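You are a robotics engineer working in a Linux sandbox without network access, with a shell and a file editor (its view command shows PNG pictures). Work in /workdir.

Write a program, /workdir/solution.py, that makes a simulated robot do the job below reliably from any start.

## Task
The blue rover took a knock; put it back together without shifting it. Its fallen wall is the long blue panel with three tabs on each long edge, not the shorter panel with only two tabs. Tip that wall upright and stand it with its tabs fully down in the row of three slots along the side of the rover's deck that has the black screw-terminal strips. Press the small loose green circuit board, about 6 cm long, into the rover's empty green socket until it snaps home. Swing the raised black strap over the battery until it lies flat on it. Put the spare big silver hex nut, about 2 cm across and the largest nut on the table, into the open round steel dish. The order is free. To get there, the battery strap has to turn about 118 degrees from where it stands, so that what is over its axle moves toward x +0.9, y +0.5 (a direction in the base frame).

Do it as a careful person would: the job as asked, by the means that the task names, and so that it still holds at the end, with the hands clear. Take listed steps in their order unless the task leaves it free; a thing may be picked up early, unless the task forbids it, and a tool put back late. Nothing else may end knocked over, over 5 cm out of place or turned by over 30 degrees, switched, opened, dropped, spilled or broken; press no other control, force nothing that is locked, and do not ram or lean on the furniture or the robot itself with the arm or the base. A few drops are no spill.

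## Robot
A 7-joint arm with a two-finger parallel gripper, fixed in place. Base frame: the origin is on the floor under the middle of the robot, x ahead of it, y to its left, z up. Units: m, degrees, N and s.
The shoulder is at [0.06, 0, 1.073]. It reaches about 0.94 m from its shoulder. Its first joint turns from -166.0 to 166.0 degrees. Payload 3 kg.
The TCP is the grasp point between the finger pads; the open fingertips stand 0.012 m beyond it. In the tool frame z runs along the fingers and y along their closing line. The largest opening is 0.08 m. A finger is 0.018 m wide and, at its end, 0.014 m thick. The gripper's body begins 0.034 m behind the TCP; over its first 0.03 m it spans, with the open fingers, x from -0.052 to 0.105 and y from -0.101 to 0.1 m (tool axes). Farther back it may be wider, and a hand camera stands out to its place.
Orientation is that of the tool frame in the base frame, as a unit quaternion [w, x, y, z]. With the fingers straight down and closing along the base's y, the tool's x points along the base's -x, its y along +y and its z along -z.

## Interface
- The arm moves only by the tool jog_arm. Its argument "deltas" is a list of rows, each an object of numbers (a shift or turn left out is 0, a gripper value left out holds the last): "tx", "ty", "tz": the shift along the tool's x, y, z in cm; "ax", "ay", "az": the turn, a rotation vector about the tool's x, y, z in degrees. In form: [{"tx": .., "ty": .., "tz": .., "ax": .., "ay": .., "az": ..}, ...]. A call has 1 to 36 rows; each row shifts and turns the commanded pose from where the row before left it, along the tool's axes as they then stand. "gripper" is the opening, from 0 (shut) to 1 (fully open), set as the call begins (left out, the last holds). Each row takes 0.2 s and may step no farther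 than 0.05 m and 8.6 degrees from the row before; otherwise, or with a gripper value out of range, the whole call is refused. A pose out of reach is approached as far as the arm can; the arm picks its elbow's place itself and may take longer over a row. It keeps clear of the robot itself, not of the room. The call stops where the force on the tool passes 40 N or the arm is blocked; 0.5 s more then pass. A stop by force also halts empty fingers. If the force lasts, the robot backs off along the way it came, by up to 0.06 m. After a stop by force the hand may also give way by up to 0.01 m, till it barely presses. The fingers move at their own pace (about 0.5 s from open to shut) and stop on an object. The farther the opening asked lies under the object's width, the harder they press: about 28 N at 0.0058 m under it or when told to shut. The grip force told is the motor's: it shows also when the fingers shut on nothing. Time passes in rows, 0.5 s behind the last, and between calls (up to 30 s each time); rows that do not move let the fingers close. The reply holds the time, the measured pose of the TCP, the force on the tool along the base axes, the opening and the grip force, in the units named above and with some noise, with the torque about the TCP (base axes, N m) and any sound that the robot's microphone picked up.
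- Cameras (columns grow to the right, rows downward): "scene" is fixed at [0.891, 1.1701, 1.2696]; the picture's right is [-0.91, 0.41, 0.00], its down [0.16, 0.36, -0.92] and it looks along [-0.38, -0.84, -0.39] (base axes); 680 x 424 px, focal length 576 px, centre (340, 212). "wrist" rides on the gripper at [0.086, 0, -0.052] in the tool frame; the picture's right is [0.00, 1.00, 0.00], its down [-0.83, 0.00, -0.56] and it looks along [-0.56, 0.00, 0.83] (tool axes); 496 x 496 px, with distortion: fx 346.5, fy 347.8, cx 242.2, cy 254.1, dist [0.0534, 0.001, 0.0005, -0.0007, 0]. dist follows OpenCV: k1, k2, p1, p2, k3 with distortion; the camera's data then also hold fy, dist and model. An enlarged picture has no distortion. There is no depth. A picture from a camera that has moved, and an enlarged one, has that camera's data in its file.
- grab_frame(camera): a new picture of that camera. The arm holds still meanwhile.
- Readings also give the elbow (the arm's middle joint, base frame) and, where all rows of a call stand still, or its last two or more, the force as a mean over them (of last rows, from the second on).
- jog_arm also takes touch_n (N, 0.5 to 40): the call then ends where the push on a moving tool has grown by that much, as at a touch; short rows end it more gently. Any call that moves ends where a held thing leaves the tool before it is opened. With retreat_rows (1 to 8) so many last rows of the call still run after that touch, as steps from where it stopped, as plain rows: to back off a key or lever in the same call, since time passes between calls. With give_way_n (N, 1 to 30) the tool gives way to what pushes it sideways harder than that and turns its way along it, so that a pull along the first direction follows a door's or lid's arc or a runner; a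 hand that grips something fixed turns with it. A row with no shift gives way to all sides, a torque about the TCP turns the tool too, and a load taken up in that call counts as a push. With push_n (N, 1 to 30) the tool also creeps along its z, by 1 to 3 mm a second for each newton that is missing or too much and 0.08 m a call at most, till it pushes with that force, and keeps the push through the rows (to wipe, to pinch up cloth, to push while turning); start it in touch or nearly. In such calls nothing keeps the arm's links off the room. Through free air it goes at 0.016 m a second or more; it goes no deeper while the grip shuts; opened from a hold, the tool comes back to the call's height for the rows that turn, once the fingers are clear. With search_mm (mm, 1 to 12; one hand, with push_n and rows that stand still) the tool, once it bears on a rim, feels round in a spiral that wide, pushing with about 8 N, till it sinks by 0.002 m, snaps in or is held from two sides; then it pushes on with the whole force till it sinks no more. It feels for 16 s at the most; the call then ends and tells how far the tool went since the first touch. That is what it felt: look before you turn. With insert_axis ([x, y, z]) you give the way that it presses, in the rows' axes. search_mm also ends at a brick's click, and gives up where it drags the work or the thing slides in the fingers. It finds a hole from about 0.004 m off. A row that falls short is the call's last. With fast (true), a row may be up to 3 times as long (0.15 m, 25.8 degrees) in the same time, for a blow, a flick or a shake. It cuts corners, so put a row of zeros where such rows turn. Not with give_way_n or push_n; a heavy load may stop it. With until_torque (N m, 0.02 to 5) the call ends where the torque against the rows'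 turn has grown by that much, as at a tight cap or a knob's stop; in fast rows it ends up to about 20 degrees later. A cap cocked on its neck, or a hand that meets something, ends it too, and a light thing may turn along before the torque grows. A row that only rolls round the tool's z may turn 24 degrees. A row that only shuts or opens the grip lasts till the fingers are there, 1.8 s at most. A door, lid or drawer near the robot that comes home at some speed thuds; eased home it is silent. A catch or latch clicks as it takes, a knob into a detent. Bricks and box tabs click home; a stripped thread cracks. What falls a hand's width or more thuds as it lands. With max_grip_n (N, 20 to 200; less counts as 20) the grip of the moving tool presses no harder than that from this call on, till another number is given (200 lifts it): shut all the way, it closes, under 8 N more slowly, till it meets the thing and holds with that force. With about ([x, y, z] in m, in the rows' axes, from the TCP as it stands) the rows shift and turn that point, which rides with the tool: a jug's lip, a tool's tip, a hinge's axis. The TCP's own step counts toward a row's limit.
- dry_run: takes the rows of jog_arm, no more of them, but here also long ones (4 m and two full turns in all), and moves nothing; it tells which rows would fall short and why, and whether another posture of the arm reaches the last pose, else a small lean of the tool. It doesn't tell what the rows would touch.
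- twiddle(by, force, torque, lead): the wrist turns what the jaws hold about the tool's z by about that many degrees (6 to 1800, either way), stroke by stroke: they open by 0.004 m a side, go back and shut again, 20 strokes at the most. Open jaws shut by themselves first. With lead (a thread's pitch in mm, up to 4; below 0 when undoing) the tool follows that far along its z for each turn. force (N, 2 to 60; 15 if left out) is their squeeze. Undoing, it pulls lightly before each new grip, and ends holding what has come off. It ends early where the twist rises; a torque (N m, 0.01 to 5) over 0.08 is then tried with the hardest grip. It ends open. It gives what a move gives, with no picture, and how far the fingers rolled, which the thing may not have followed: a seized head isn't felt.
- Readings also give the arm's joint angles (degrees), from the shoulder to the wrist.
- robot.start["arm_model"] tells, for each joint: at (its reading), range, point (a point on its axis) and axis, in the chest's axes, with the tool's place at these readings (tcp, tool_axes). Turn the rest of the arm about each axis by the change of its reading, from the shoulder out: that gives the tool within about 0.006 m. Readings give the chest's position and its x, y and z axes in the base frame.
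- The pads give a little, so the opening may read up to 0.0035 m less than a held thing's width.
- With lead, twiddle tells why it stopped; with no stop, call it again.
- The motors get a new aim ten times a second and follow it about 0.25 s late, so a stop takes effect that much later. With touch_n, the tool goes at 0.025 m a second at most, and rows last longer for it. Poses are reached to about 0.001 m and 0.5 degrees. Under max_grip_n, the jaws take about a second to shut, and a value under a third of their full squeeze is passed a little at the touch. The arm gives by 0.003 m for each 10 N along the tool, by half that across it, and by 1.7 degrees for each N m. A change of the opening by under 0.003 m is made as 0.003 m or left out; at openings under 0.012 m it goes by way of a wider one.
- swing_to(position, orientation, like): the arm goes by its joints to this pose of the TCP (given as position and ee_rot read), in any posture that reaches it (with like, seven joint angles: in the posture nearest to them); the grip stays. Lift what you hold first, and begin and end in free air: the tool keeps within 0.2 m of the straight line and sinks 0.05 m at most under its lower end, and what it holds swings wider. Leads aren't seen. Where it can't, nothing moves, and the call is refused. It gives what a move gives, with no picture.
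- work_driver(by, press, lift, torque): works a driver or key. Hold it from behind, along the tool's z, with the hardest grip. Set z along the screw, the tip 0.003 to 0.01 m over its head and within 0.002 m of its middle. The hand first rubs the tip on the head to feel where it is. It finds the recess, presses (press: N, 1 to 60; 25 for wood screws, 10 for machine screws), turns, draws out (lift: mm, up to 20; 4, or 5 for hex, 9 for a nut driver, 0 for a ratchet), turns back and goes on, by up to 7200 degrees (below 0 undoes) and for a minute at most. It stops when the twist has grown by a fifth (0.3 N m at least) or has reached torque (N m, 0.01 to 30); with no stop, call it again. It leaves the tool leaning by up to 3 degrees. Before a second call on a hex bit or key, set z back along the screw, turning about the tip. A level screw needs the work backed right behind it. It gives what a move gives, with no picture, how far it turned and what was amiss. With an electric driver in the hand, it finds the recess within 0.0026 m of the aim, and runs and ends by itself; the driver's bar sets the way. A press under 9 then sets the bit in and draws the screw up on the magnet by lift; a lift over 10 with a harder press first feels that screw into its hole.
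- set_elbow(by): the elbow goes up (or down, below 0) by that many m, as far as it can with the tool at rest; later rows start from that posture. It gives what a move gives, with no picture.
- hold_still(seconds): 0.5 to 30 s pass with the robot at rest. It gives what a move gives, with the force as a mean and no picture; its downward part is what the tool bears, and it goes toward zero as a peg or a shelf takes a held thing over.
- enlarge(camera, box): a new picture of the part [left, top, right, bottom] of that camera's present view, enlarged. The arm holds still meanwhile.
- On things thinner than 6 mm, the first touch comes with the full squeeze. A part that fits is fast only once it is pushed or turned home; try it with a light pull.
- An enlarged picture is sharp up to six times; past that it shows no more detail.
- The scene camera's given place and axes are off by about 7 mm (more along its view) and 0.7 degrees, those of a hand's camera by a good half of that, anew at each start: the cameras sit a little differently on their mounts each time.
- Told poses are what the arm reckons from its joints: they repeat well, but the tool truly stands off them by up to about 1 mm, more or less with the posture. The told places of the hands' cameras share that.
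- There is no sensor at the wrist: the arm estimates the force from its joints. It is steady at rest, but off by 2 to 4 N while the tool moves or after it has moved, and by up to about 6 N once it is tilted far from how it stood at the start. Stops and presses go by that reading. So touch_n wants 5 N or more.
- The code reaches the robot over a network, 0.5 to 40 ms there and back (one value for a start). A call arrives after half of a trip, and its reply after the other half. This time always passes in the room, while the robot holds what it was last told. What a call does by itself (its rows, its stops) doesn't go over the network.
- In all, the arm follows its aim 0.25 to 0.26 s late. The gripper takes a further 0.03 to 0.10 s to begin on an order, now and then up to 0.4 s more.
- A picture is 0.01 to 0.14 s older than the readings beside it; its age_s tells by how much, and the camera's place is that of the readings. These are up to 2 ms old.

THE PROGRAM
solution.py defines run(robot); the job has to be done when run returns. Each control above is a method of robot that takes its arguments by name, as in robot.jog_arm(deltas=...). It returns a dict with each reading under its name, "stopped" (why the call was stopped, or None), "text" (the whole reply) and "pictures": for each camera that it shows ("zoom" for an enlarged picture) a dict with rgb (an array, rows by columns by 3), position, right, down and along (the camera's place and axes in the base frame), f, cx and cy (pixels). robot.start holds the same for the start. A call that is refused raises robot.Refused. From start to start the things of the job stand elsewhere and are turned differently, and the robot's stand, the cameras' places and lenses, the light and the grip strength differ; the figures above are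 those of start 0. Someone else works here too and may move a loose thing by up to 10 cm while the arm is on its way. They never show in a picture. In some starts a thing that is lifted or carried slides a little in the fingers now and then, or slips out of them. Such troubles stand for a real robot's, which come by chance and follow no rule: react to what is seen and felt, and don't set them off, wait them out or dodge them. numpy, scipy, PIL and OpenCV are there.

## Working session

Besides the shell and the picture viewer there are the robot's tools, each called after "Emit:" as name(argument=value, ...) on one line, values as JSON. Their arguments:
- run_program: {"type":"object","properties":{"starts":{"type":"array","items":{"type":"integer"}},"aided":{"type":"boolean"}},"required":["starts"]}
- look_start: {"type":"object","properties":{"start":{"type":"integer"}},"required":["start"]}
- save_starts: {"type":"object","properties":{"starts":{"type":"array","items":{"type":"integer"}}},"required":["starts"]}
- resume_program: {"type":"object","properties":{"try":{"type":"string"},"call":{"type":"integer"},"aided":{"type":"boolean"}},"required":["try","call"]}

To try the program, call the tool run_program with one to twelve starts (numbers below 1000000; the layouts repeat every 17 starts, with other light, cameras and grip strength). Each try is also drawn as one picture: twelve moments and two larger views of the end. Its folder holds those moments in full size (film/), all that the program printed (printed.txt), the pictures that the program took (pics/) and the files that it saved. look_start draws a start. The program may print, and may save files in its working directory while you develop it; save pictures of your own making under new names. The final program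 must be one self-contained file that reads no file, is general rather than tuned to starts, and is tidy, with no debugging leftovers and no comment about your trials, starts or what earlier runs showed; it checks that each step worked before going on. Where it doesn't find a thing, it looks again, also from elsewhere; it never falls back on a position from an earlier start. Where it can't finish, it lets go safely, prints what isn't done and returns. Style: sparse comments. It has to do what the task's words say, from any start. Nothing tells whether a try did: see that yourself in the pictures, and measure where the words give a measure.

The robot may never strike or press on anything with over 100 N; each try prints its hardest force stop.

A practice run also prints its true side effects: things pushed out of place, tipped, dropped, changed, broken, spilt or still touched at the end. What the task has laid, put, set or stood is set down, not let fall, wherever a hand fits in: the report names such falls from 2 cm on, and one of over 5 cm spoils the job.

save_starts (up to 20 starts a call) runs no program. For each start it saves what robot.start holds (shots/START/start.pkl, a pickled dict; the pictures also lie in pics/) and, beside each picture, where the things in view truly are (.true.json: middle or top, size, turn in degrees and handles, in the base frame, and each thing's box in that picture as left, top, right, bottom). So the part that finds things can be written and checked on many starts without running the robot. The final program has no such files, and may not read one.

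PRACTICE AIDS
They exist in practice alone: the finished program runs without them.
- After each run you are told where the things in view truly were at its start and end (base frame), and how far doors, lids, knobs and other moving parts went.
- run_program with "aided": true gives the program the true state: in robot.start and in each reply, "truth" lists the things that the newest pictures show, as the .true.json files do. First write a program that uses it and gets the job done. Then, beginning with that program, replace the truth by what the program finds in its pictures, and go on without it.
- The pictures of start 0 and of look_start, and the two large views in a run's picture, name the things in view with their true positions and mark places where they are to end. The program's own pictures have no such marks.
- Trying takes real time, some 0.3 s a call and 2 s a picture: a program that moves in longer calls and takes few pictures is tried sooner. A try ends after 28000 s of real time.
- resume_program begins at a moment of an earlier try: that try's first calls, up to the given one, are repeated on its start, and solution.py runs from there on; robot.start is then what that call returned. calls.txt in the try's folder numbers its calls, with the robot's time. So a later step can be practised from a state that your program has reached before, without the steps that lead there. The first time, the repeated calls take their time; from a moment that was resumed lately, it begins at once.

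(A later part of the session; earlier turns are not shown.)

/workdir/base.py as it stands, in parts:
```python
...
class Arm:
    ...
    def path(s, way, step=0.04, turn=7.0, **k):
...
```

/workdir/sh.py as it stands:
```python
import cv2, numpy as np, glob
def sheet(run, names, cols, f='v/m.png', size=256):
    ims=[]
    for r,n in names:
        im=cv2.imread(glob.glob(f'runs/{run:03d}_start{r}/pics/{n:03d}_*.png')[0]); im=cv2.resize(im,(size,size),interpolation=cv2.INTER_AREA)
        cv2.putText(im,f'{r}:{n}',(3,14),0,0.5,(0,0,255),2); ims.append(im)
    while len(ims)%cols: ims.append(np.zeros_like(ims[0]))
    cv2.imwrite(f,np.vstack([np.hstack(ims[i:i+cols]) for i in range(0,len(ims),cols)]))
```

View /workdir/v/m.png

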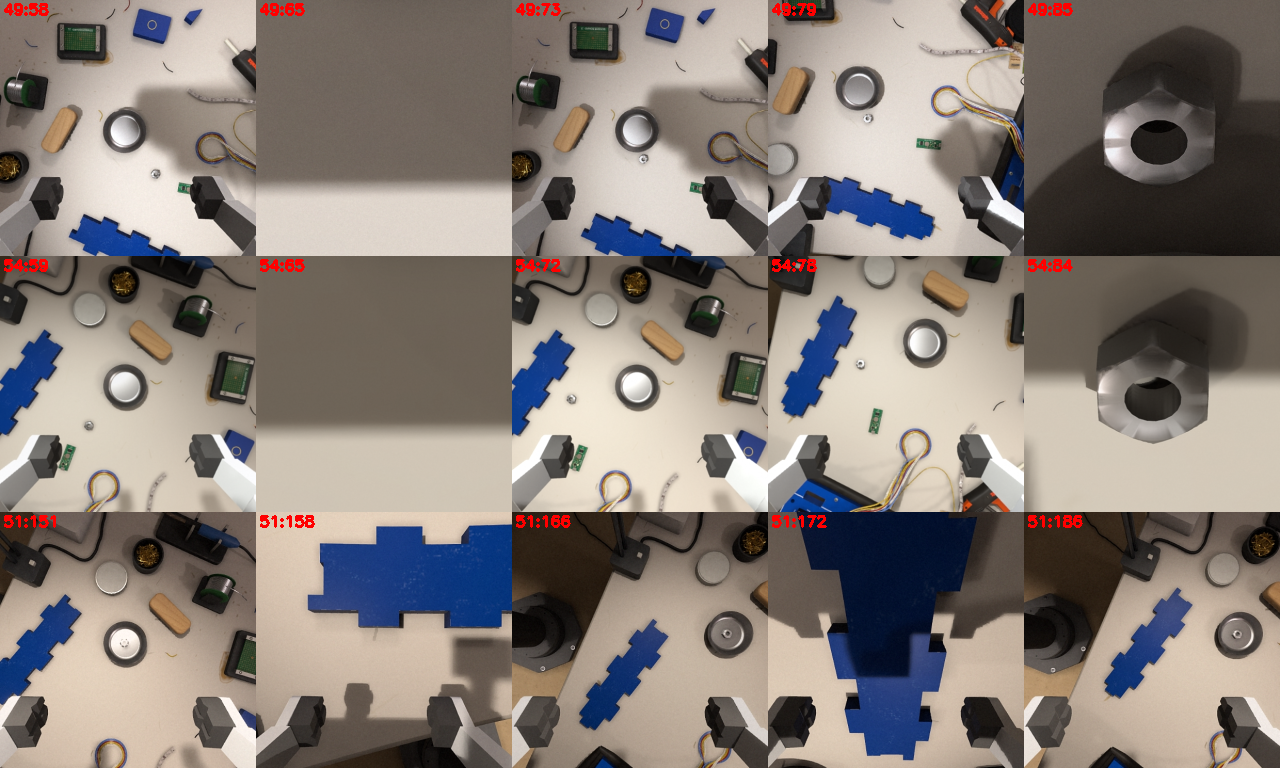

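Emit:
run_program(starts=[1058,2059,3060,4061,5062,6063,7064,8065,9066,10067,11068,12069])

```text
start 1058: the program ran to its end; ended at 388 s after 276 calls; force stops 0; side effects: none; picture: runs/046_start1058/film.png
truly, at the start (base frame, m): slotted wall panel middle [0.269, 0.447, 0.746], turned -60.0 degrees; far deck slots top [0.508, 0.211, 0.812], turned 120.0 degrees; rover chassis middle [0.574, 0.358, 0.805], turned 120.0 degrees; battery strap middle [0.61, 0.198, 0.88], turned to 120.0 degrees (shut -3.0, open 170.0); nut middle [0.403, 0.544, 0.744], turned 135.0 degrees; steel parts dish middle [0.324, 0.622, 0.752], turned 137.0 degrees; motor nut middle [0.587, 0.143, 0.827], turned 120.0 degrees; motor nut middle [0.573, 0.17, 0.827], turned 120.0 degrees; motor nut middle [0.611, 0.155, 0.827], turned 120.0 degrees; motor nut middle [0.595, 0.183, 0.827], turned 120.0 degrees; drive wheel middle [0.555, 0.142, 0.778], turned to 0.0 degrees (shut 0.0, open 360.0); rover battery middle [0.636, 0.236, 0.839], turned 120.0 degrees; balance wire middle [0.693, 0.085, 0.798]; balance wire middle [0.696, 0.086, 0.799]; balance wire middle [0.698, 0.088, 0.798]; balance wire middle [0.701, 0.089, 0.798]
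truly, at the end (base frame, m): slotted wall panel middle [0.513, 0.205, 0.849], turned 120.0 degrees; far deck slots top [0.508, 0.211, 0.812], turned 120.0 degrees; rover chassis middle [0.575, 0.358, 0.805], turned 120.0 degrees; battery strap middle [0.651, 0.222, 0.852], turned to -0.4 degrees (shut -3.0, open 170.0); nut middle [0.323, 0.621, 0.751], turned 135.0 degrees; steel parts dish middle [0.324, 0.622, 0.752], turned 137.0 degrees; rover battery middle [0.636, 0.236, 0.839], turned 120.0 degrees; light switch middle [0.585, 0.317, 0.837], slid to 0.0 (shut 0.0, open 0.003); reverse switch middle [0.588, 0.319, 0.837], slid to 0.0 (shut 0.0, open 0.003); controller module middle [0.64, 0.341, 0.849], turned 120.0 degrees; test button middle [0.577, 0.333, 0.835], slid to -0.0 (shut 0.0, open 0.001); motor nut middle [0.595, 0.183, 0.827], turned 120.0 degrees; caster nut middle [0.553, 0.326, 0.827], turned 120.0 degrees; motor nut middle [0.574, 0.17, 0.827], turned 120.0 degrees; motor nut middle [0.611, 0.155, 0.827], turned 120.0 degrees; caster nut middle [0.601, 0.354, 0.827], turned 120.0 degrees
truly, parts that move: battery strap turns from -3 (shut) to 170 (open) degrees: 120 at the start, -0.4 to 120 on the way, -0.4 at the end; drive wheel turns from 0 (shut) to 360 (open) degrees: 0 at the start, 0 to 0 on the way, 0 at the end; test button slides from 0 (shut) to 1 (open) mm: -0 at the start, -0 to -0 on the way, -0 at the end; brass wool slides from 0 (shut) to 11 (open) mm: -0 at the start, -0 to -0 on the way, -0 at the end; work lamp switch slides from 0 (shut) to 8 (open) mm: 8 at the start, 8 to 8 on the way, 8 at the end; reverse switch slides from 0 (shut) to 3 (open) mm: 0 at the start, 0 to 0 on the way, 0 at the end; light switch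 slides from 0 (shut) to 3 (open) mm: 0 at the start, 0 to 0 on the way, 0 at the end; glue gun trigger slides from 0 (shut) to 8 (open) mm: -0 at the start, -0 to -0 on the way, -0 at the end

start 2059: the program ran to its end; ended at 332 s after 259 calls; force stops 0; side effects: none; picture: runs/046_start2059/film.png
truly, at the start (base frame, m): slotted wall panel middle [0.198, 0.518, 0.746], turned -60.0 degrees; rover chassis middle [0.504, 0.429, 0.805], turned 120.0 degrees; battery strap middle [0.54, 0.269, 0.88], turned to 120.0 degrees (shut -3.0, open 170.0); nut middle [0.332, 0.615, 0.744], turned 135.0 degrees; steel parts dish middle [0.283, 0.72, 0.752], turned -36.0 degrees; work lamp switch middle [0.042, 0.585, 0.774], slid to 0.008 (shut 0.0, open 0.008); work lamp plug middle [-0.073, 0.712, 0.782], turned 135.0 degrees; work lamp cord middle [0.006, 0.701, 0.754]; alcohol pad tin middle [0.113, 0.721, 0.749], turned 135.0 degrees
truly, at the end (base frame, m): slotted wall panel middle [0.442, 0.275, 0.849], turned 120.0 degrees; far deck slots top [0.438, 0.282, 0.812], turned 120.0 degrees; rover chassis middle [0.504, 0.429, 0.805], turned 120.0 degrees; battery strap middle [0.58, 0.293, 0.852], turned to -0.4 degrees (shut -3.0, open 170.0); nut middle [0.283, 0.72, 0.751], turned 135.0 degrees; steel parts dish middle [0.283, 0.72, 0.752], turned -36.0 degrees; rover battery middle [0.565, 0.307, 0.839], turned 120.0 degrees; light switch middle [0.514, 0.388, 0.837], slid to 0.0 (shut 0.0, open 0.003); controller module middle [0.57, 0.411, 0.849], turned 120.0 degrees; test button middle [0.506, 0.404, 0.835], slid to -0.0 (shut 0.0, open 0.001); motor nut middle [0.524, 0.254, 0.827], turned 120.0 degrees; motor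 nut middle [0.503, 0.241, 0.827], turned 120.0 degrees; caster nut middle [0.482, 0.397, 0.827], turned 120.0 degrees; motor nut middle [0.54, 0.226, 0.827], turned 120.0 degrees; caster nut middle [0.53, 0.425, 0.827], turned 120.0 degrees; motor nut middle [0.517, 0.214, 0.827], turned 120.0 degrees
truly, parts that move: battery strap turns from -3 (shut) to 170 (open) degrees: 120 at the start, -0.4 to 120 on the way, -0.4 at the end; work lamp switch slides from 0 (shut) to 8 (open) mm: 8 at the start, 8 to 8 on the way, 8 at the end; drive wheel turns from 0 (shut) to 360 (open) degrees: 0 at the start, 0 to 0 on the way, 0 at the end; test button slides from 0 (shut) to 1 (open) mm: -0 at the start, -0 to -0 on the way, -0 at the end; brass wool slides from 0 (shut) to 11 (open) mm: -0 at the start, -0 to -0 on the way, -0 at the end; reverse switch slides from 0 (shut) to 3 (open) mm: 0 at the start, 0 to 0 on the way, 0 at the end; light switch slides from 0 (shut) to 3 (open) mm: 0 at the start, 0 to 0 on the way, 0 at the end; glue gun trigger slides from 0 (shut) to 8 (open) mm: -0 at the start, -0 to -0 on the way, -0 at the end

start 3060: the program ran to its end; ended at 321 s after 223 calls; force stops 0; side effects: none; picture: runs/046_start3060/film.png
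truly, at the start (base frame, m): slotted wall panel middle [0.269, 0.518, 0.746], turned -60.0 degrees; far deck slots top [0.508, 0.282, 0.812], turned 120.0 degrees; rover chassis middle [0.574, 0.429, 0.805], turned 120.0 degrees; battery strap middle [0.61, 0.269, 0.88], turned to 120.0 degrees (shut -3.0, open 170.0); nut middle [0.403, 0.615, 0.744], turned 135.0 degrees; steel parts dish middle [0.322, 0.7, 0.752], turned -138.0 degrees; motor nut middle [0.573, 0.241, 0.827], turned 120.0 degrees; motor nut middle [0.595, 0.254, 0.827], turned 120.0 degrees; rover battery middle [0.636, 0.307, 0.839], turned 120.0 degrees; motor nut middle [0.587, 0.214, 0.827], turned 120.0 degrees; motor nut middle [0.611, 0.226, 0.827], turned 120.0 degrees; controller module middle [0.446, 0.544, 0.742], turned 135.0 degrees; timber stand middle [0.63, 0.321, 0.776], turned 120.0 degrees; drive wheel middle [0.555, 0.212, 0.778], turned to 0.0 degrees (shut 0.0, open 360.0); motor nut middle [0.708, 0.316, 0.827], turned 120.0 degrees; motor nut middle [0.732, 0.329, 0.827], turned 120.0 degrees
truly, at the end (base frame, m): slotted wall panel middle [0.511, 0.277, 0.849], turned 121.0 degrees; far deck slots top [0.508, 0.282, 0.812], turned 120.0 degrees; rover chassis middle [0.575, 0.429, 0.805], turned 120.0 degrees; battery strap middle [0.651, 0.293, 0.852], turned to -0.4 degrees (shut -3.0, open 170.0); nut middle [0.323, 0.7, 0.751], turned 135.0 degrees; steel parts dish middle [0.322, 0.7, 0.752], turned -138.0 degrees; rover battery middle [0.636, 0.307, 0.839], turned 120.0 degrees; reverse switch middle [0.588, 0.39, 0.837], slid to 0.0 (shut 0.0, open 0.003); controller module middle [0.64, 0.411, 0.849], turned 120.0 degrees; test button middle [0.577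, 0.404, 0.835], slid to -0.0 (shut 0.0, open 0.001); motor nut middle [0.595, 0.254, 0.827], turned 120.0 degrees; motor nut middle [0.573, 0.241, 0.827], turned 120.0 degrees; caster nut middle [0.553, 0.397, 0.827], turned 120.0 degrees; motor nut middle [0.611, 0.226, 0.827], turned 120.0 degrees; caster nut middle [0.601, 0.425, 0.827], turned 120.0 degrees; motor nut middle [0.587, 0.214, 0.827], turned 120.0 degrees
truly, parts that move: battery strap turns from -3 (shut) to 170 (open) degrees: 120 at the start, -0.4 to 120 on the way, -0.4 at the end; drive wheel turns from 0 (shut) to 360 (open) degrees: 0 at the start, 0 to 0 on the way, 0 at the end; test button slides from 0 (shut) to 1 (open) mm: -0 at the start, -0 to -0 on the way, -0 at the end; brass wool slides from 0 (shut) to 11 (open) mm: -0 at the start, -0 to -0 on the way, -0 at the end; work lamp switch slides from 0 (shut) to 8 (open) mm: 8 at the start, 8 to 8 on the way, 8 at the end; reverse switch slides from 0 (shut) to 3 (open) mm: 0 at the start, 0 to 0 on the way, 0 at the end; light switch slides from 0 (shut) to 3 (open) mm: 0 at the start, 0 to 0 on the way, 0 at the end; glue gun trigger slides from 0 (shut) to 8 (open) mm: -0 at the start, -0 to -0 on the way, -0 at the end

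start 4061: the program ran to its end; ended at 420 s after 317 calls; force stops 0; side effects: none; picture: runs/046_start4061/film.png
truly, at the start (base frame, m): slotted wall panel middle [0.269, 0.518, 0.746], turned -60.0 degrees; rover chassis middle [0.574, 0.429, 0.805], turned 120.0 degrees; battery strap middle [0.61, 0.269, 0.88], turned to 120.0 degrees (shut -3.0, open 170.0); nut middle [0.403, 0.615, 0.744], turned 135.0 degrees; steel parts dish middle [0.403, 0.728, 0.752], turned 135.0 degrees; motor nut middle [0.587, 0.214, 0.827], turned 120.0 degrees; motor nut middle [0.611, 0.226, 0.827], turned 120.0 degrees; motor nut middle [0.573, 0.241, 0.827], turned 120.0 degrees; balance wire middle [0.693, 0.156, 0.798]; balance wire middle [0.696, 0.157, 0.799]; motor nut middle [0.595, 0.254, 0.827], turned 120.0 degrees; balance wire middle [0.698, 0.158, 0.798]; balance wire middle [0.701, 0.16, 0.798]; balance board middle [0.661, 0.032, 0.744], turned 135.0 degrees; drive wheel middle [0.555, 0.212, 0.778], turned to 0.0 degrees (shut 0.0, open 360.0); balance board lead middle [0.695, 0.003, 0.746]
truly, at the end (base frame, m): slotted wall panel middle [0.512, 0.277, 0.849], turned 120.0 degrees; far deck slots top [0.508, 0.282, 0.812], turned 120.0 degrees; rover chassis middle [0.574, 0.429, 0.805], turned 120.0 degrees; battery strap middle [0.651, 0.293, 0.852], turned to -0.4 degrees (shut -3.0, open 170.0); nut middle [0.404, 0.729, 0.751], turned 126.0 degrees; steel parts dish middle [0.403, 0.728, 0.752], turned 135.0 degrees; rover battery middle [0.636, 0.307, 0.839], turned 120.0 degrees; light switch middle [0.585, 0.388, 0.837], slid to 0.0 (shut 0.0, open 0.003); reverse switch middle [0.588, 0.39, 0.837], slid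 to 0.0 (shut 0.0, open 0.003); test button middle [0.577, 0.404, 0.835], slid to -0.0 (shut 0.0, open 0.001); controller module middle [0.64, 0.411, 0.849], turned 120.0 degrees; motor nut middle [0.595, 0.254, 0.827], turned 120.0 degrees; caster nut middle [0.553, 0.397, 0.827], turned 120.0 degrees; motor nut middle [0.573, 0.241, 0.827], turned 120.0 degrees; motor nut middle [0.611, 0.226, 0.827], turned 120.0 degrees; caster nut middle [0.601, 0.425, 0.827], turned 120.0 degrees
truly, parts that move: battery strap turns from -3 (shut) to 170 (open) degrees: 120 at the start, -0.4 to 120 on the way, -0.4 at the end; drive wheel turns from 0 (shut) to 360 (open) degrees: 0 at the start, 0 to 0 on the way, 0 at the end; test button slides from 0 (shut) to 1 (open) mm: -0 at the start, -0 to -0 on the way, -0 at the end; brass wool slides from 0 (shut) to 11 (open) mm: -0 at the start, -0 to -0 on the way, -0 at the end; glue gun trigger slides from 0 (shut) to 8 (open) mm: -0 at the start, -0 to -0 on the way, -0 at the end; glue gun switch slides from 0 (shut) to 8 (open) mm: 0 at the start, 0 to 0 on the way, 0 at the end; reverse switch slides from 0 (shut) to 3 (open) mm: 0 at the start, 0 to 0 on the way, 0 at the end; light switch slides from 0 (shut) to 3 (open) mm: 0 at the start, 0 to 0 on the way, 0 at the end

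start 5062: the program ran to its end; ended at 395 s after 264 calls; force stops 0; side effects: none; picture: runs/046_start5062/film.png
truly, at the start (base frame, m): slotted wall panel middle [0.269, 0.518, 0.746], turned -60.0 degrees; far deck slots top [0.508, 0.282, 0.812], turned 120.0 degrees; rover chassis middle [0.574, 0.429, 0.805], turned 120.0 degrees; battery strap middle [0.61, 0.269, 0.88], turned to 120.0 degrees (shut -3.0, open 170.0); nut middle [0.403, 0.615, 0.744], turned 135.0 degrees; steel parts dish middle [0.403, 0.728, 0.752], turned 135.0 degrees; controller module middle [0.446, 0.544, 0.742], turned 135.0 degrees; motor nut middle [0.595, 0.254, 0.827], turned 120.0 degrees; motor nut middle [0.587, 0.214, 0.827], turned 120.0 degrees; rover battery middle [0.636, 0.307, 0.839], turned 120.0 degrees; drive wheel middle [0.555, 0.212, 0.778], turned to 0.0 degrees (shut 0.0, open 360.0); timber stand middle [0.63, 0.321, 0.776], turned 120.0 degrees
truly, at the end (base frame, m): slotted wall panel middle [0.511, 0.277, 0.849], turned 120.0 degrees; far deck slots top [0.508, 0.282, 0.812], turned 120.0 degrees; rover chassis middle [0.575, 0.429, 0.805], turned 120.0 degrees; battery strap middle [0.651, 0.293, 0.852], turned to -0.4 degrees (shut -3.0, open 170.0); nut middle [0.405, 0.726, 0.751], turned 124.0 degrees; steel parts dish middle [0.403, 0.728, 0.752], turned 135.0 degrees; rover battery middle [0.636, 0.307, 0.839], turned 120.0 degrees; light switch middle [0.585, 0.388, 0.837], slid to 0.0 (shut 0.0, open 0.003); reverse switch middle [0.588, 0.39, 0.837], slid to 0.0 (shut 0.0, open 0.003); controller module middle [0.641, 0.412, 0.849], turned 120.0 degrees; test button middle [0.577, 0.404, 0.835], slid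 to -0.0 (shut 0.0, open 0.001); motor nut middle [0.595, 0.254, 0.827], turned 120.0 degrees; motor nut middle [0.573, 0.241, 0.827], turned 120.0 degrees; caster nut middle [0.553, 0.397, 0.827], turned 120.0 degrees; motor nut middle [0.611, 0.226, 0.827], turned 120.0 degrees; caster nut middle [0.601, 0.425, 0.827], turned 120.0 degrees
truly, parts that move: battery strap turns from -3 (shut) to 170 (open) degrees: 120 at the start, -0.4 to 120 on the way, -0.4 at the end; drive wheel turns from 0 (shut) to 360 (open) degrees: 0 at the start, 0 to 0 on the way, 0 at the end; test button slides from 0 (shut) to 1 (open) mm: -0 at the start, -0 to -0 on the way, -0 at the end; brass wool slides from 0 (shut) to 11 (open) mm: -0 at the start, -0 to -0 on the way, -0 at the end; work lamp switch slides from 0 (shut) to 8 (open) mm: 8 at the start, 8 to 8 on the way, 8 at the end; glue gun switch slides from 0 (shut) to 8 (open) mm: 0 at the start, 0 to 0 on the way, 0 at the end; glue gun trigger slides from 0 (shut) to 8 (open) mm: -0 at the start, -0 to -0 on the way, -0 at the end; reverse switch slides from 0 (shut) to 3 (open) mm: 0 at the start, 0 to 0 on the way, 0 at the end

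start 6063: the program ran to its end; ended at 320 s after 241 calls; force stops 0; side effects: none; picture: runs/046_start6063/film.png
truly, at the start (base frame, m): slotted wall panel middle [0.198, 0.447, 0.746], turned -60.0 degrees; far deck slots top [0.438, 0.211, 0.812], turned 120.0 degrees; rover chassis middle [0.504, 0.358, 0.805], turned 120.0 degrees; battery strap middle [0.54, 0.198, 0.88], turned to 120.0 degrees (shut -3.0, open 170.0); nut middle [0.332, 0.544, 0.744], turned 135.0 degrees; steel parts dish middle [0.279, 0.64, 0.752], turned 49.0 degrees; motor nut middle [0.503, 0.17, 0.827], turned 120.0 degrees; motor nut middle [0.524, 0.183, 0.827], turned 120.0 degrees; caster nut middle [0.482, 0.326, 0.827], turned 120.0 degrees; motor nut middle [0.517, 0.143, 0.827], turned 120.0 degrees; rover battery middle [0.565, 0.236, 0.839], turned 120.0 degrees; motor nut middle [0.54, 0.155, 0.827], turned 120.0 degrees; drive wheel middle [0.484, 0.142, 0.778], turned to 0.0 degrees (shut 0.0, open 360.0); motor nut middle [0.637, 0.245, 0.827], turned 120.0 degrees; motor nut middle [0.653, 0.218, 0.827], turned 120.0 degrees; motor nut middle [0.661, 0.258, 0.827], turned 120.0 degrees
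truly, at the end (base frame, m): slotted wall panel middle [0.44, 0.206, 0.849], turned 120.0 degrees; far deck slots top [0.438, 0.211, 0.812], turned 120.0 degrees; rover chassis middle [0.504, 0.358, 0.805], turned 120.0 degrees; battery strap middle [0.58, 0.222, 0.852], turned to -0.4 degrees (shut -3.0, open 170.0); nut middle [0.283, 0.64, 0.751], turned 135.0 degrees; steel parts dish middle [0.283, 0.639, 0.752], turned 49.0 degrees; rover battery middle [0.565, 0.236, 0.839], turned 120.0 degrees; light switch middle [0.514, 0.317, 0.837], slid to 0.0 (shut 0.0, open 0.003); reverse switch middle [0.517, 0.319, 0.837], slid to 0.0 (shut 0.0, open 0.003); controller module middle [0.57, 0.341, 0.849], turned 120.0 degrees; motor nut middle [0.524, 0.183, 0.827], turned 120.0 degrees; test button middle [0.506, 0.333, 0.835], slid to -0.0 (shut 0.0, open 0.001); motor nut middle [0.503, 0.17, 0.827], turned 120.0 degrees; caster nut middle [0.482, 0.326, 0.827], turned 120.0 degrees; motor nut middle [0.54, 0.155, 0.827], turned 120.0 degrees; motor nut middle [0.517, 0.143, 0.827], turned 120.0 degrees
truly, parts that move: battery strap turns from -3 (shut) to 170 (open) degrees: 120 at the start, -0.4 to 120 on the way, -0.4 at the end; drive wheel turns from 0 (shut) to 360 (open) degrees: 0 at the start, 0 to 0 on the way, 0 at the end; test button slides from 0 (shut) to 1 (open) mm: -0 at the start, -0 to -0 on the way, -0 at the end; work lamp switch slides from 0 (shut) to 8 (open) mm: 8 at the start, 8 to 8 on the way, 8 at the end; brass wool slides from 0 (shut) to 11 (open) mm: -0 at the start, -0 to -0 on the way, -0 at the end; drive wheel turns from 0 (shut) to 360 (open) degrees: 0 at the start, 0 to 0 on the way, 0 at the end; drive wheel turns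 from 0 (shut) to 360 (open) degrees: 0 at the start, 0 to 0 on the way, 0 at the end; reverse switch slides from 0 (shut) to 3 (open) mm: 0 at the start, 0 to 0 on the way, 0 at the end

start 7064: the program ran to its end; ended at 323 s after 227 calls; force stops 0; side effects: none; picture: runs/046_start7064/film.png
truly, at the start (base frame, m): slotted wall panel middle [0.234, 0.482, 0.746], turned -60.0 degrees; far deck slots top [0.473, 0.246, 0.812], turned 120.0 degrees; rover chassis middle [0.539, 0.393, 0.805], turned 120.0 degrees; battery strap middle [0.575, 0.234, 0.88], turned to 120.0 degrees (shut -3.0, open 170.0); nut middle [0.368, 0.58, 0.744], turned 135.0 degrees; steel parts dish middle [0.317, 0.68, 0.752], turned -137.0 degrees; motor nut middle [0.538, 0.205, 0.827], turned 120.0 degrees; motor nut middle [0.559, 0.219, 0.827], turned 120.0 degrees; motor nut middle [0.552, 0.179, 0.827], turned 120.0 degrees; rover battery middle [0.6, 0.271, 0.839], turned 120.0 degrees; motor nut middle [0.575, 0.19, 0.827], turned 120.0 degrees; drive wheel middle [0.52, 0.177, 0.778], turned to 0.0 degrees (shut 0.0, open 360.0); timber stand middle [0.595, 0.286, 0.776], turned 120.0 degrees; motor nut middle [0.673, 0.281, 0.827], turned 120.0 degrees
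truly, at the end (base frame, m): slotted wall panel middle [0.476, 0.241, 0.849], turned 120.0 degrees; far deck slots top [0.473, 0.246, 0.812], turned 120.0 degrees; rover chassis middle [0.539, 0.394, 0.805], turned 120.0 degrees; battery strap middle [0.616, 0.257, 0.852], turned to -0.4 degrees (shut -3.0, open 170.0); nut middle [0.318, 0.679, 0.751], turned 135.0 degrees; steel parts dish middle [0.317, 0.68, 0.752], turned -137.0 degrees; rover battery middle [0.6, 0.271, 0.839], turned 120.0 degrees; light switch middle [0.55, 0.353, 0.837], slid to 0.0 (shut 0.0, open 0.003); reverse switch middle [0.552, 0.354, 0.837], slid to 0.0 (shut 0.0, open 0.003); controller module middle [0.605, 0.376, 0.849], turned 120.0 degrees; test button middle [0.541, 0.369, 0.835], slid to -0.0 (shut 0.0, open 0.001); motor nut middle [0.559, 0.219, 0.827], turned 120.0 degrees; caster nut middle [0.518, 0.361, 0.827], turned 120.0 degrees; motor nut middle [0.538, 0.205, 0.827], turned 120.0 degrees; caster nut middle [0.566, 0.389, 0.827], turned 120.0 degrees; motor nut middle [0.575, 0.19, 0.827], turned 120.0 degrees
truly, parts that move: battery strap turns from -3 (shut) to 170 (open) degrees: 120 at the start, -0.4 to 120 on the way, -0.4 at the end; drive wheel turns from 0 (shut) to 360 (open) degrees: 0 at the start, 0 to 0 on the way, 0 at the end; test button slides from 0 (shut) to 1 (open) mm: -0 at the start, -0 to -0 on the way, -0 at the end; brass wool slides from 0 (shut) to 11 (open) mm: -0 at the start, -0 to -0 on the way, -0 at the end; work lamp switch slides from 0 (shut) to 8 (open) mm: 8 at the start, 8 to 8 on the way, 8 at the end; reverse switch slides from 0 (shut) to 3 (open) mm: 0 at the start, 0 to 0 on the way, 0 at the end; light switch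 slides from 0 (shut) to 3 (open) mm: 0 at the start, 0 to 0 on the way, 0 at the end; glue gun trigger slides from 0 (shut) to 8 (open) mm: -0 at the start, -0 to -0 on the way, -0 at the end

start 8065: the program ran to its end; ended at 813 s after 693 calls; force stops 0; side effects: none; picture: runs/046_start8065/film.png
truly, at the start (base frame, m): slotted wall panel middle [0.198, 0.447, 0.746], turned -60.0 degrees; far deck slots top [0.438, 0.211, 0.812], turned 120.0 degrees; rover chassis middle [0.504, 0.358, 0.805], turned 120.0 degrees; battery strap middle [0.54, 0.198, 0.88], turned to 120.0 degrees (shut -3.0, open 170.0); nut middle [0.332, 0.544, 0.744], turned 135.0 degrees; steel parts dish middle [0.238, 0.606, 0.752], turned -43.0 degrees; motor nut middle [0.503, 0.17, 0.827], turned 120.0 degrees; motor nut middle [0.524, 0.183, 0.827], turned 120.0 degrees; motor nut middle [0.517, 0.143, 0.827], turned 120.0 degrees; motor nut middle [0.54, 0.155, 0.827], turned 120.0 degrees; rover battery middle [0.565, 0.236, 0.839], turned 120.0 degrees; drive wheel middle [0.484, 0.142, 0.778], turned to 0.0 degrees (shut 0.0, open 360.0); timber stand middle [0.559, 0.251, 0.776], turned 120.0 degrees; balance wire middle [0.622, 0.085, 0.798]; balance wire middle [0.625, 0.086, 0.799]; balance wire middle [0.627, 0.088, 0.798]
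truly, at the end (base frame, m): slotted wall panel middle [0.441, 0.207, 0.849], turned 120.0 degrees; far deck slots top [0.438, 0.212, 0.812], turned 120.0 degrees; rover chassis middle [0.505, 0.358, 0.805], turned 120.0 degrees; battery strap middle [0.58, 0.222, 0.852], turned to -0.4 degrees (shut -3.0, open 170.0); nut middle [0.238, 0.606, 0.751], turned 135.0 degrees; steel parts dish middle [0.238, 0.606, 0.752], turned -43.0 degrees; rover battery middle [0.565, 0.236, 0.839], turned 120.0 degrees; light switch middle [0.515, 0.317, 0.837], slid to 0.0 (shut 0.0, open 0.003); motor nut middle [0.524, 0.183, 0.827], turned 120.0 degrees; test button middle [0.507, 0.333, 0.835], slid to -0.0 (shut 0.0, open 0.001); motor nut middle [0.502, 0.17, 0.827], turned 120.0 degrees; caster nut middle [0.483, 0.326, 0.827], turned 120.0 degrees; motor nut middle [0.54, 0.155, 0.827], turned 120.0 degrees; motor nut middle [0.516, 0.143, 0.827], turned 120.0 degrees; caster nut middle [0.531, 0.354, 0.827], turned 120.0 degrees; timber stand middle [0.56, 0.251, 0.776], turned 120.0 degrees
truly, parts that move: battery strap turns from -3 (shut) to 170 (open) degrees: 120 at the start, -0.4 to 120 on the way, -0.4 at the end; drive wheel turns from 0 (shut) to 360 (open) degrees: 0 at the start, 0 to 0 on the way, 0 at the end; test button slides from 0 (shut) to 1 (open) mm: -0 at the start, -0 to -0 on the way, -0 at the end; work lamp switch slides from 0 (shut) to 8 (open) mm: 8 at the start, 8 to 8 on the way, 8 at the end; brass wool slides from 0 (shut) to 11 (open) mm: -0 at the start, -0 to -0 on the way, -0 at the end; reverse switch slides from 0 (shut) to 3 (open) mm: 0 at the start, 0 to 0 on the way, 0 at the end; light switch slides from 0 (shut) to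 3 (open) mm: 0 at the start, 0 to 0 on the way, 0 at the end; glue gun trigger slides from 0 (shut) to 8 (open) mm: -0 at the start, -0 to -0 on the way, -0 at the end
Not done, the board is not in its socket: something is in the way at the board

start 9066: the program ran to its end; ended at 333 s after 231 calls; force stops 0; side effects: none; picture: runs/046_start9066/film.png
truly, at the start (base frame, m): slotted wall panel middle [0.234, 0.482, 0.746], turned -60.0 degrees; far deck slots top [0.473, 0.246, 0.812], turned 120.0 degrees; rover chassis middle [0.539, 0.393, 0.805], turned 120.0 degrees; battery strap middle [0.575, 0.234, 0.88], turned to 120.0 degrees (shut -3.0, open 170.0); nut middle [0.368, 0.58, 0.744], turned 135.0 degrees; steel parts dish middle [0.32, 0.685, 0.752], turned 142.0 degrees; alcohol pad tin middle [0.148, 0.686, 0.749], turned 135.0 degrees; work lamp cord middle [0.041, 0.665, 0.754]; controller module middle [0.41, 0.509, 0.742], turned 135.0 degrees; work lamp plug middle [-0.037, 0.677, 0.782], turned 135.0 degrees; brass wool middle [0.134, 0.771, 0.76], slid to -0.0 (shut 0.0, open 0.011); nail brush middle [0.262, 0.771, 0.757], turned -155.0 degrees; brass wool pot middle [0.134, 0.771, 0.752], turned 135.0 degrees; wire offcut middle [0.344, 0.751, 0.741], turned -116.0 degrees
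truly, at the end (base frame, m): slotted wall panel middle [0.477, 0.24, 0.849], turned 120.0 degrees; far deck slots top [0.473, 0.246, 0.812], turned 120.0 degrees; rover chassis middle [0.539, 0.394, 0.805], turned 120.0 degrees; battery strap middle [0.616, 0.257, 0.852], turned to -0.4 degrees (shut -3.0, open 170.0); nut middle [0.322, 0.687, 0.751], turned 135.0 degrees; steel parts dish middle [0.32, 0.685, 0.752], turned 142.0 degrees; rover battery middle [0.6, 0.271, 0.839], turned 120.0 degrees; light switch middle [0.55, 0.353, 0.837], slid to 0.0 (shut 0.0, open 0.003); controller module middle [0.605, 0.376, 0.849], turned 120.0 degrees; test button middle [0.541, 0.369, 0.835], slid to -0.0 (shut 0.0, open 0.001); motor nut middle [0.559, 0.219, 0.827], turned 120.0 degrees; caster nut middle [0.518, 0.361, 0.827], turned 120.0 degrees; motor nut middle [0.538, 0.205, 0.827], turned 120.0 degrees; caster nut middle [0.566, 0.389, 0.827], turned 120.0 degrees; motor nut middle [0.575, 0.19, 0.827], turned 120.0 degrees; motor nut middle [0.552, 0.179, 0.827], turned 120.0 degrees
truly, parts that move: battery strap turns from -3 (shut) to 170 (open) degrees: 120 at the start, -0.4 to 120 on the way, -0.4 at the end; brass wool slides from 0 (shut) to 11 (open) mm: -0 at the start, -0 to -0 on the way, -0 at the end; drive wheel turns from 0 (shut) to 360 (open) degrees: 0 at the start, 0 to 0 on the way, 0 at the end; drive wheel turns from 0 (shut) to 360 (open) degrees: 0 at the start, 0 to 0 on the way, 0 at the end; drive wheel turns from 0 (shut) to 360 (open) degrees: 0 at the start, 0 to 0 on the way, 0 at the end; test button slides from 0 (shut) to 1 (open) mm: -0 at the start, -0 to -0 on the way, -0 at the end; work lamp switch slides from 0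 (shut) to 8 (open) mm: 8 at the start, 8 to 8 on the way, 8 at the end; reverse switch slides from 0 (shut) to 3 (open) mm: 0 at the start, 0 to 0 on the way, 0 at the end

start 10067: the program ran to its end; ended at 325 s after 233 calls; force stops 0; side effects: none; picture: runs/046_start10067/film.png
truly, at the start (base frame, m): slotted wall panel middle [0.269, 0.447, 0.746], turned -60.0 degrees; far deck slots top [0.508, 0.211, 0.812], turned 120.0 degrees; rover chassis middle [0.574, 0.358, 0.805], turned 120.0 degrees; battery strap middle [0.61, 0.198, 0.88], turned to 120.0 degrees (shut -3.0, open 170.0); nut middle [0.403, 0.544, 0.744], turned 135.0 degrees; steel parts dish middle [0.359, 0.651, 0.752], turned -41.0 degrees; motor nut middle [0.573, 0.17, 0.827], turned 120.0 degrees; motor nut middle [0.595, 0.183, 0.827], turned 120.0 degrees; rover battery middle [0.636, 0.236, 0.839], turned 120.0 degrees; motor nut middle [0.587, 0.143, 0.827], turned 120.0 degrees; motor nut middle [0.611, 0.155, 0.827], turned 120.0 degrees; drive wheel middle [0.555, 0.142, 0.778], turned to 0.0 degrees (shut 0.0, open 360.0); timber stand middle [0.63, 0.251, 0.776], turned 120.0 degrees; controller module middle [0.446, 0.474, 0.742], turned 135.0 degrees
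truly, at the end (base frame, m): slotted wall panel middle [0.511, 0.206, 0.849], turned 121.0 degrees; far deck slots top [0.508, 0.211, 0.812], turned 120.0 degrees; rover chassis middle [0.574, 0.358, 0.805], turned 120.0 degrees; battery strap middle [0.651, 0.222, 0.852], turned to -0.4 degrees (shut -3.0, open 170.0); nut middle [0.361, 0.649, 0.751], turned 135.0 degrees; steel parts dish middle [0.361, 0.651, 0.752], turned -41.0 degrees; rover battery middle [0.636, 0.236, 0.839], turned 120.0 degrees; light switch middle [0.585, 0.317, 0.837], slid to 0.0 (shut 0.0, open 0.003); controller module middle [0.64, 0.341, 0.849], turned 120.0 degrees; test button middle [0.577, 0.333, 0.835], slid to -0.0 (shut 0.0, open 0.001); motor nut middle [0.595, 0.183, 0.827], turned 120.0 degrees; caster nut middle [0.553, 0.326, 0.827], turned 120.0 degrees; motor nut middle [0.573, 0.17, 0.827], turned 120.0 degrees; caster nut middle [0.601, 0.354, 0.827], turned 120.0 degrees; motor nut middle [0.611, 0.155, 0.827], turned 120.0 degrees; motor nut middle [0.587, 0.143, 0.827], turned 120.0 degrees
truly, parts that move: battery strap turns from -3 (shut) to 170 (open) degrees: 120 at the start, -0.4 to 120 on the way, -0.4 at the end; drive wheel turns from 0 (shut) to 360 (open) degrees: 0 at the start, 0 to 0 on the way, 0 at the end; test button slides from 0 (shut) to 1 (open) mm: -0 at the start, -0 to -0 on the way, -0 at the end; brass wool slides from 0 (shut) to 11 (open) mm: -0 at the start, -0 to -0 on the way, -0 at the end; work lamp switch slides from 0 (shut) to 8 (open) mm: 8 at the start, 8 to 8 on the way, 8 at the end; reverse switch slides from 0 (shut) to 3 (open) mm: 0 at the start, 0 to 0 on the way, 0 at the end; light switch slides from 0 (shut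) to 3 (open) mm: 0 at the start, 0 to 0 on the way, 0 at the end; glue gun trigger slides from 0 (shut) to 8 (open) mm: -0 at the start, -0 to -0 on the way, -0 at the end

start 11068: the program ran to its end; ended at 513 s after 382 calls; force stops 1, the hardest at 40 N; side effects: none; picture: runs/046_start11068/film.png
truly, at the start (base frame, m): slotted wall panel middle [0.269, 0.518, 0.746], turned -60.0 degrees; far deck slots top [0.508, 0.282, 0.812], turned 120.0 degrees; rover chassis middle [0.574, 0.429, 0.805], turned 120.0 degrees; battery strap middle [0.61, 0.269, 0.88], turned to 120.0 degrees (shut -3.0, open 170.0); nut middle [0.403, 0.615, 0.744], turned 135.0 degrees; steel parts dish middle [0.332, 0.709, 0.752], turned 137.0 degrees; work lamp switch middle [0.113, 0.585, 0.774], slid to 0.008 (shut 0.0, open 0.008)
truly, at the end (base frame, m): slotted wall panel middle [0.511, 0.276, 0.849], turned 120.0 degrees; far deck slots top [0.508, 0.283, 0.812], turned 120.0 degrees; rover chassis middle [0.575, 0.429, 0.805], turned 120.0 degrees; battery strap middle [0.651, 0.293, 0.852], turned to -0.4 degrees (shut -3.0, open 170.0); nut middle [0.331, 0.707, 0.751], turned 135.0 degrees; steel parts dish middle [0.332, 0.709, 0.752], turned 138.0 degrees; rover battery middle [0.635, 0.307, 0.839], turned 120.0 degrees; light switch middle [0.585, 0.389, 0.837], slid to -0.0 (shut 0.0, open 0.003); reverse switch middle [0.588, 0.39, 0.837], slid to 0.0 (shut 0.0, open 0.003); controller module middle [0.641, 0.412, 0.849], turned 120.0 degrees; test button middle [0.577, 0.405, 0.835], slid to -0.0 (shut 0.0, open 0.001); motor nut middle [0.594, 0.254, 0.827], turned 120.0 degrees; caster nut middle [0.553, 0.397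, 0.827], turned 120.0 degrees; motor nut middle [0.573, 0.241, 0.827], turned 120.0 degrees; motor nut middle [0.61, 0.226, 0.827], turned 120.0 degrees; caster nut middle [0.602, 0.425, 0.827], turned 120.0 degrees
truly, parts that move: battery strap turns from -3 (shut) to 170 (open) degrees: 120 at the start, -0.4 to 120 on the way, -0.4 at the end; work lamp switch slides from 0 (shut) to 8 (open) mm: 8 at the start, 8 to 8 on the way, 8 at the end; drive wheel turns from 0 (shut) to 360 (open) degrees: 0 at the start, 0 to 0 on the way, 0 at the end; drive wheel turns from 0 (shut) to 360 (open) degrees: 0 at the start, 0 to 0 on the way, 0 at the end; drive wheel turns from 0 (shut) to 360 (open) degrees: 0 at the start, 0 to 0 on the way, 0 at the end; test button slides from 0 (shut) to 1 (open) mm: -0 at the start, -0 to -0 on the way, -0 at the end; brass wool slides from 0 (shut) to 11 (open) mm: -0 at the start, -0 to -0 on the way, -0 at the end; reverse switch slides from 0 (shut) to 3 (open) mm: 0 at the start, 0 to 0 on the way, 0 at the end

start 12069: the program ran to its end; ended at 367 s after 263 calls; force stops 0; side effects: none; picture: runs/046_start12069/film.png
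truly, at the start (base frame, m): slotted wall panel middle [0.198, 0.518, 0.746], turned -60.0 degrees; far deck slots top [0.438, 0.282, 0.812], turned 120.0 degrees; rover chassis middle [0.504, 0.429, 0.805], turned 120.0 degrees; battery strap middle [0.54, 0.269, 0.88], turned to 120.0 degrees (shut -3.0, open 170.0); nut middle [0.332, 0.615, 0.744], turned 135.0 degrees; steel parts dish middle [0.332, 0.728, 0.752], turned 135.0 degrees; work lamp switch middle [0.042, 0.585, 0.774], slid to 0.008 (shut 0.0, open 0.008); work lamp cord middle [0.006, 0.701, 0.754]; controller module middle [0.375, 0.544, 0.742], turned 135.0 degrees
truly, at the end (base frame, m): slotted wall panel middle [0.441, 0.276, 0.849], turned 120.0 degrees; far deck slots top [0.438, 0.282, 0.812], turned 120.0 degrees; rover chassis middle [0.504, 0.429, 0.805], turned 120.0 degrees; battery strap middle [0.58, 0.293, 0.852], turned to -0.4 degrees (shut -3.0, open 170.0); nut middle [0.332, 0.727, 0.751], turned 135.0 degrees; steel parts dish middle [0.332, 0.728, 0.752], turned 135.0 degrees; rover battery middle [0.565, 0.307, 0.839], turned 120.0 degrees; reverse switch middle [0.517, 0.39, 0.837], slid to 0.0 (shut 0.0, open 0.003); controller module middle [0.57, 0.411, 0.849], turned 120.0 degrees; motor nut middle [0.524, 0.254, 0.827], turned 120.0 degrees; test button middle [0.506, 0.404, 0.835], slid to -0.0 (shut 0.0, open 0.001); motor nut middle [0.503, 0.241, 0.827], turned 120.0 degrees; caster nut middle [0.482, 0.397, 0.827], turned 120.0 degrees; motor nut middle [0.54, 0.226, 0.827], turned 120.0 degrees; motor nut middle [0.517, 0.214, 0.827], turned 120.0 degrees; caster nut middle [0.531, 0.425, 0.827], turned 120.0 degrees
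truly, parts that move: battery strap turns from -3 (shut) to 170 (open) degrees: 120 at the start, -0.4 to 120 on the way, -0.4 at the end; work lamp switch slides from 0 (shut) to 8 (open) mm: 8 at the start, 8 to 8 on the way, 8 at the end; drive wheel turns from 0 (shut) to 360 (open) degrees: 0 at the start, 0 to 0 on the way, 0 at the end; test button slides from 0 (shut) to 1 (open) mm: -0 at the start, -0 to -0 on the way, -0 at the end; brass wool slides from 0 (shut) to 11 (open) mm: -0 at the start, -0 to -0 on the way, -0 at the end; glue gun switch slides from 0 (shut) to 8 (open) mm: 0 at the start, 0 to 0 on the way, 0 at the end; reverse switch slides from 0 (shut) to 3 (open) mm: 0 at the start, 0 to 0 on the way, 0 at the end; light switch slides from 0 (shut) to 3 (open) mm: 0 at the start, 0 to 0 on the way, 0 at the end
```

```bash
cd /workdir && cat > seq.py <<'E'
import sys,glob,os
def seq(run,s):
    d=f'runs/{run:03d}_start{s}'
    pics=sorted(int(os.path.basename(f)[:3]) for f in glob.glob(d+'/pics/*.png'))[2:]
    L=[l.split() for l in open(d+'/calls.txt')]
    out='';last=-1;i=0
    for l in L:
        t=float(l[1])
        if int(t//40)>last: out+=f' [{int(t)}s #{l[0]}]'; last=int(t//40)
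        if l[3] in('grab_frame','enlarge'):
            out+=('G' if l[3][0]=='g' else 'z')+(str(pics[i]) if i<len(pics) else '')+' '; i+=1
        else: out+={'jog_arm':'j','swing_to':'S'}.get(l[3],'')
    print(s,out)
if __name__=='__main__': seq(int(sys.argv[1]),sys.argv[2])
E
mv seq.py sq.py; python3 sq.py 46 8065 | cut -c1-1100
```

```text
8065  [0s #1]G1 jjG7 jG11 jG16 jG21 jG25 jG30 jj [40s #30]jjjjjG44 jG49 z50 z51 jjG57 z58 jz63  [82s #54]jjjz71 jjjjG80 z81 z82 jG86 z87 jG92 z93 jz99  [123s #84]jjjjjjjjG112 z113 jG118 z119 jz123 jz127 jz132 z133 jz138 j [160s #120]jjjjjjjG151 z152 jG156 z157 jz161 jz166 jz170 z171 jz176 jjjjj [201s #159]jjjG189 z190 jG194 z195 jz199 jz203 jz208 z209 jjjjjjG220 z221  [240s #195]jG226 z227 jz231 jz235 jz239 z240 jjz247 jjj [284s #222]jjjjjjG261 z262 jG266 z267 jz271 jz275 jz279 jjjjj [320s #255]jjG291 z292 jG297 z298 jz302 jz306 jz310 jjjjjjjG323 z324 j [360s #293]G328 z329 jz333 jz337 jz342 jjjjjjjG355 z356 jjG362  [406s #327]jjjjjjjjG374 z375 z376 jG381  [442s #345]jjG386 G387 jG390 jG393 jG396 jG399 jjjjjjjj [480s #376]jjjjjjSG425 jG429 jG433 jG437 z438 z439 jG443 z444 j [520s #407]G449 z450 jz454 jz458 jz462 jjjjjjjG477 z478 jG482 z483 jz487 jz491 jz495  [567s #459]jjjjjjjjjG513 z514 jG518 z519 jz523 jz527 j [600s #487]z531 jjjjjjjjjG550 z551 jG555 z556 jz560 jz564  [642s #522]jz569 jjjjjjjjjG588 z589 jG594 z595 jz599  [681s #555]jz603 jz607 jjjjjjjjjG628 z629 jG633 z634  [720s #
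```

```bash
cd /workdir && python3 - <<'E'
import sys; sys.path.insert(0,'/workdir')
from sh import *
sheet(46,[(8065,n) for n in (92,99,112,118,119,123,127,156,157,194,226,227,266,267,297)],5)
E
sed -n 82,93p runs/046_start8065/calls.txt | tr '\n' ';'
```

```text
82 115.8 s hold_still;83 115.8 s enlarge;84 123.5 s jog_arm;85 125.1 s jog_arm;86 126.0 s jog_arm;87 127.5 s jog_arm;88 128.2 s jog_arm;89 129.4 s jog_arm;90 130.9 s jog_arm;91 130.9 s dry_run;92 133.8 s jog_arm;93 134.8 s hold_still;
```

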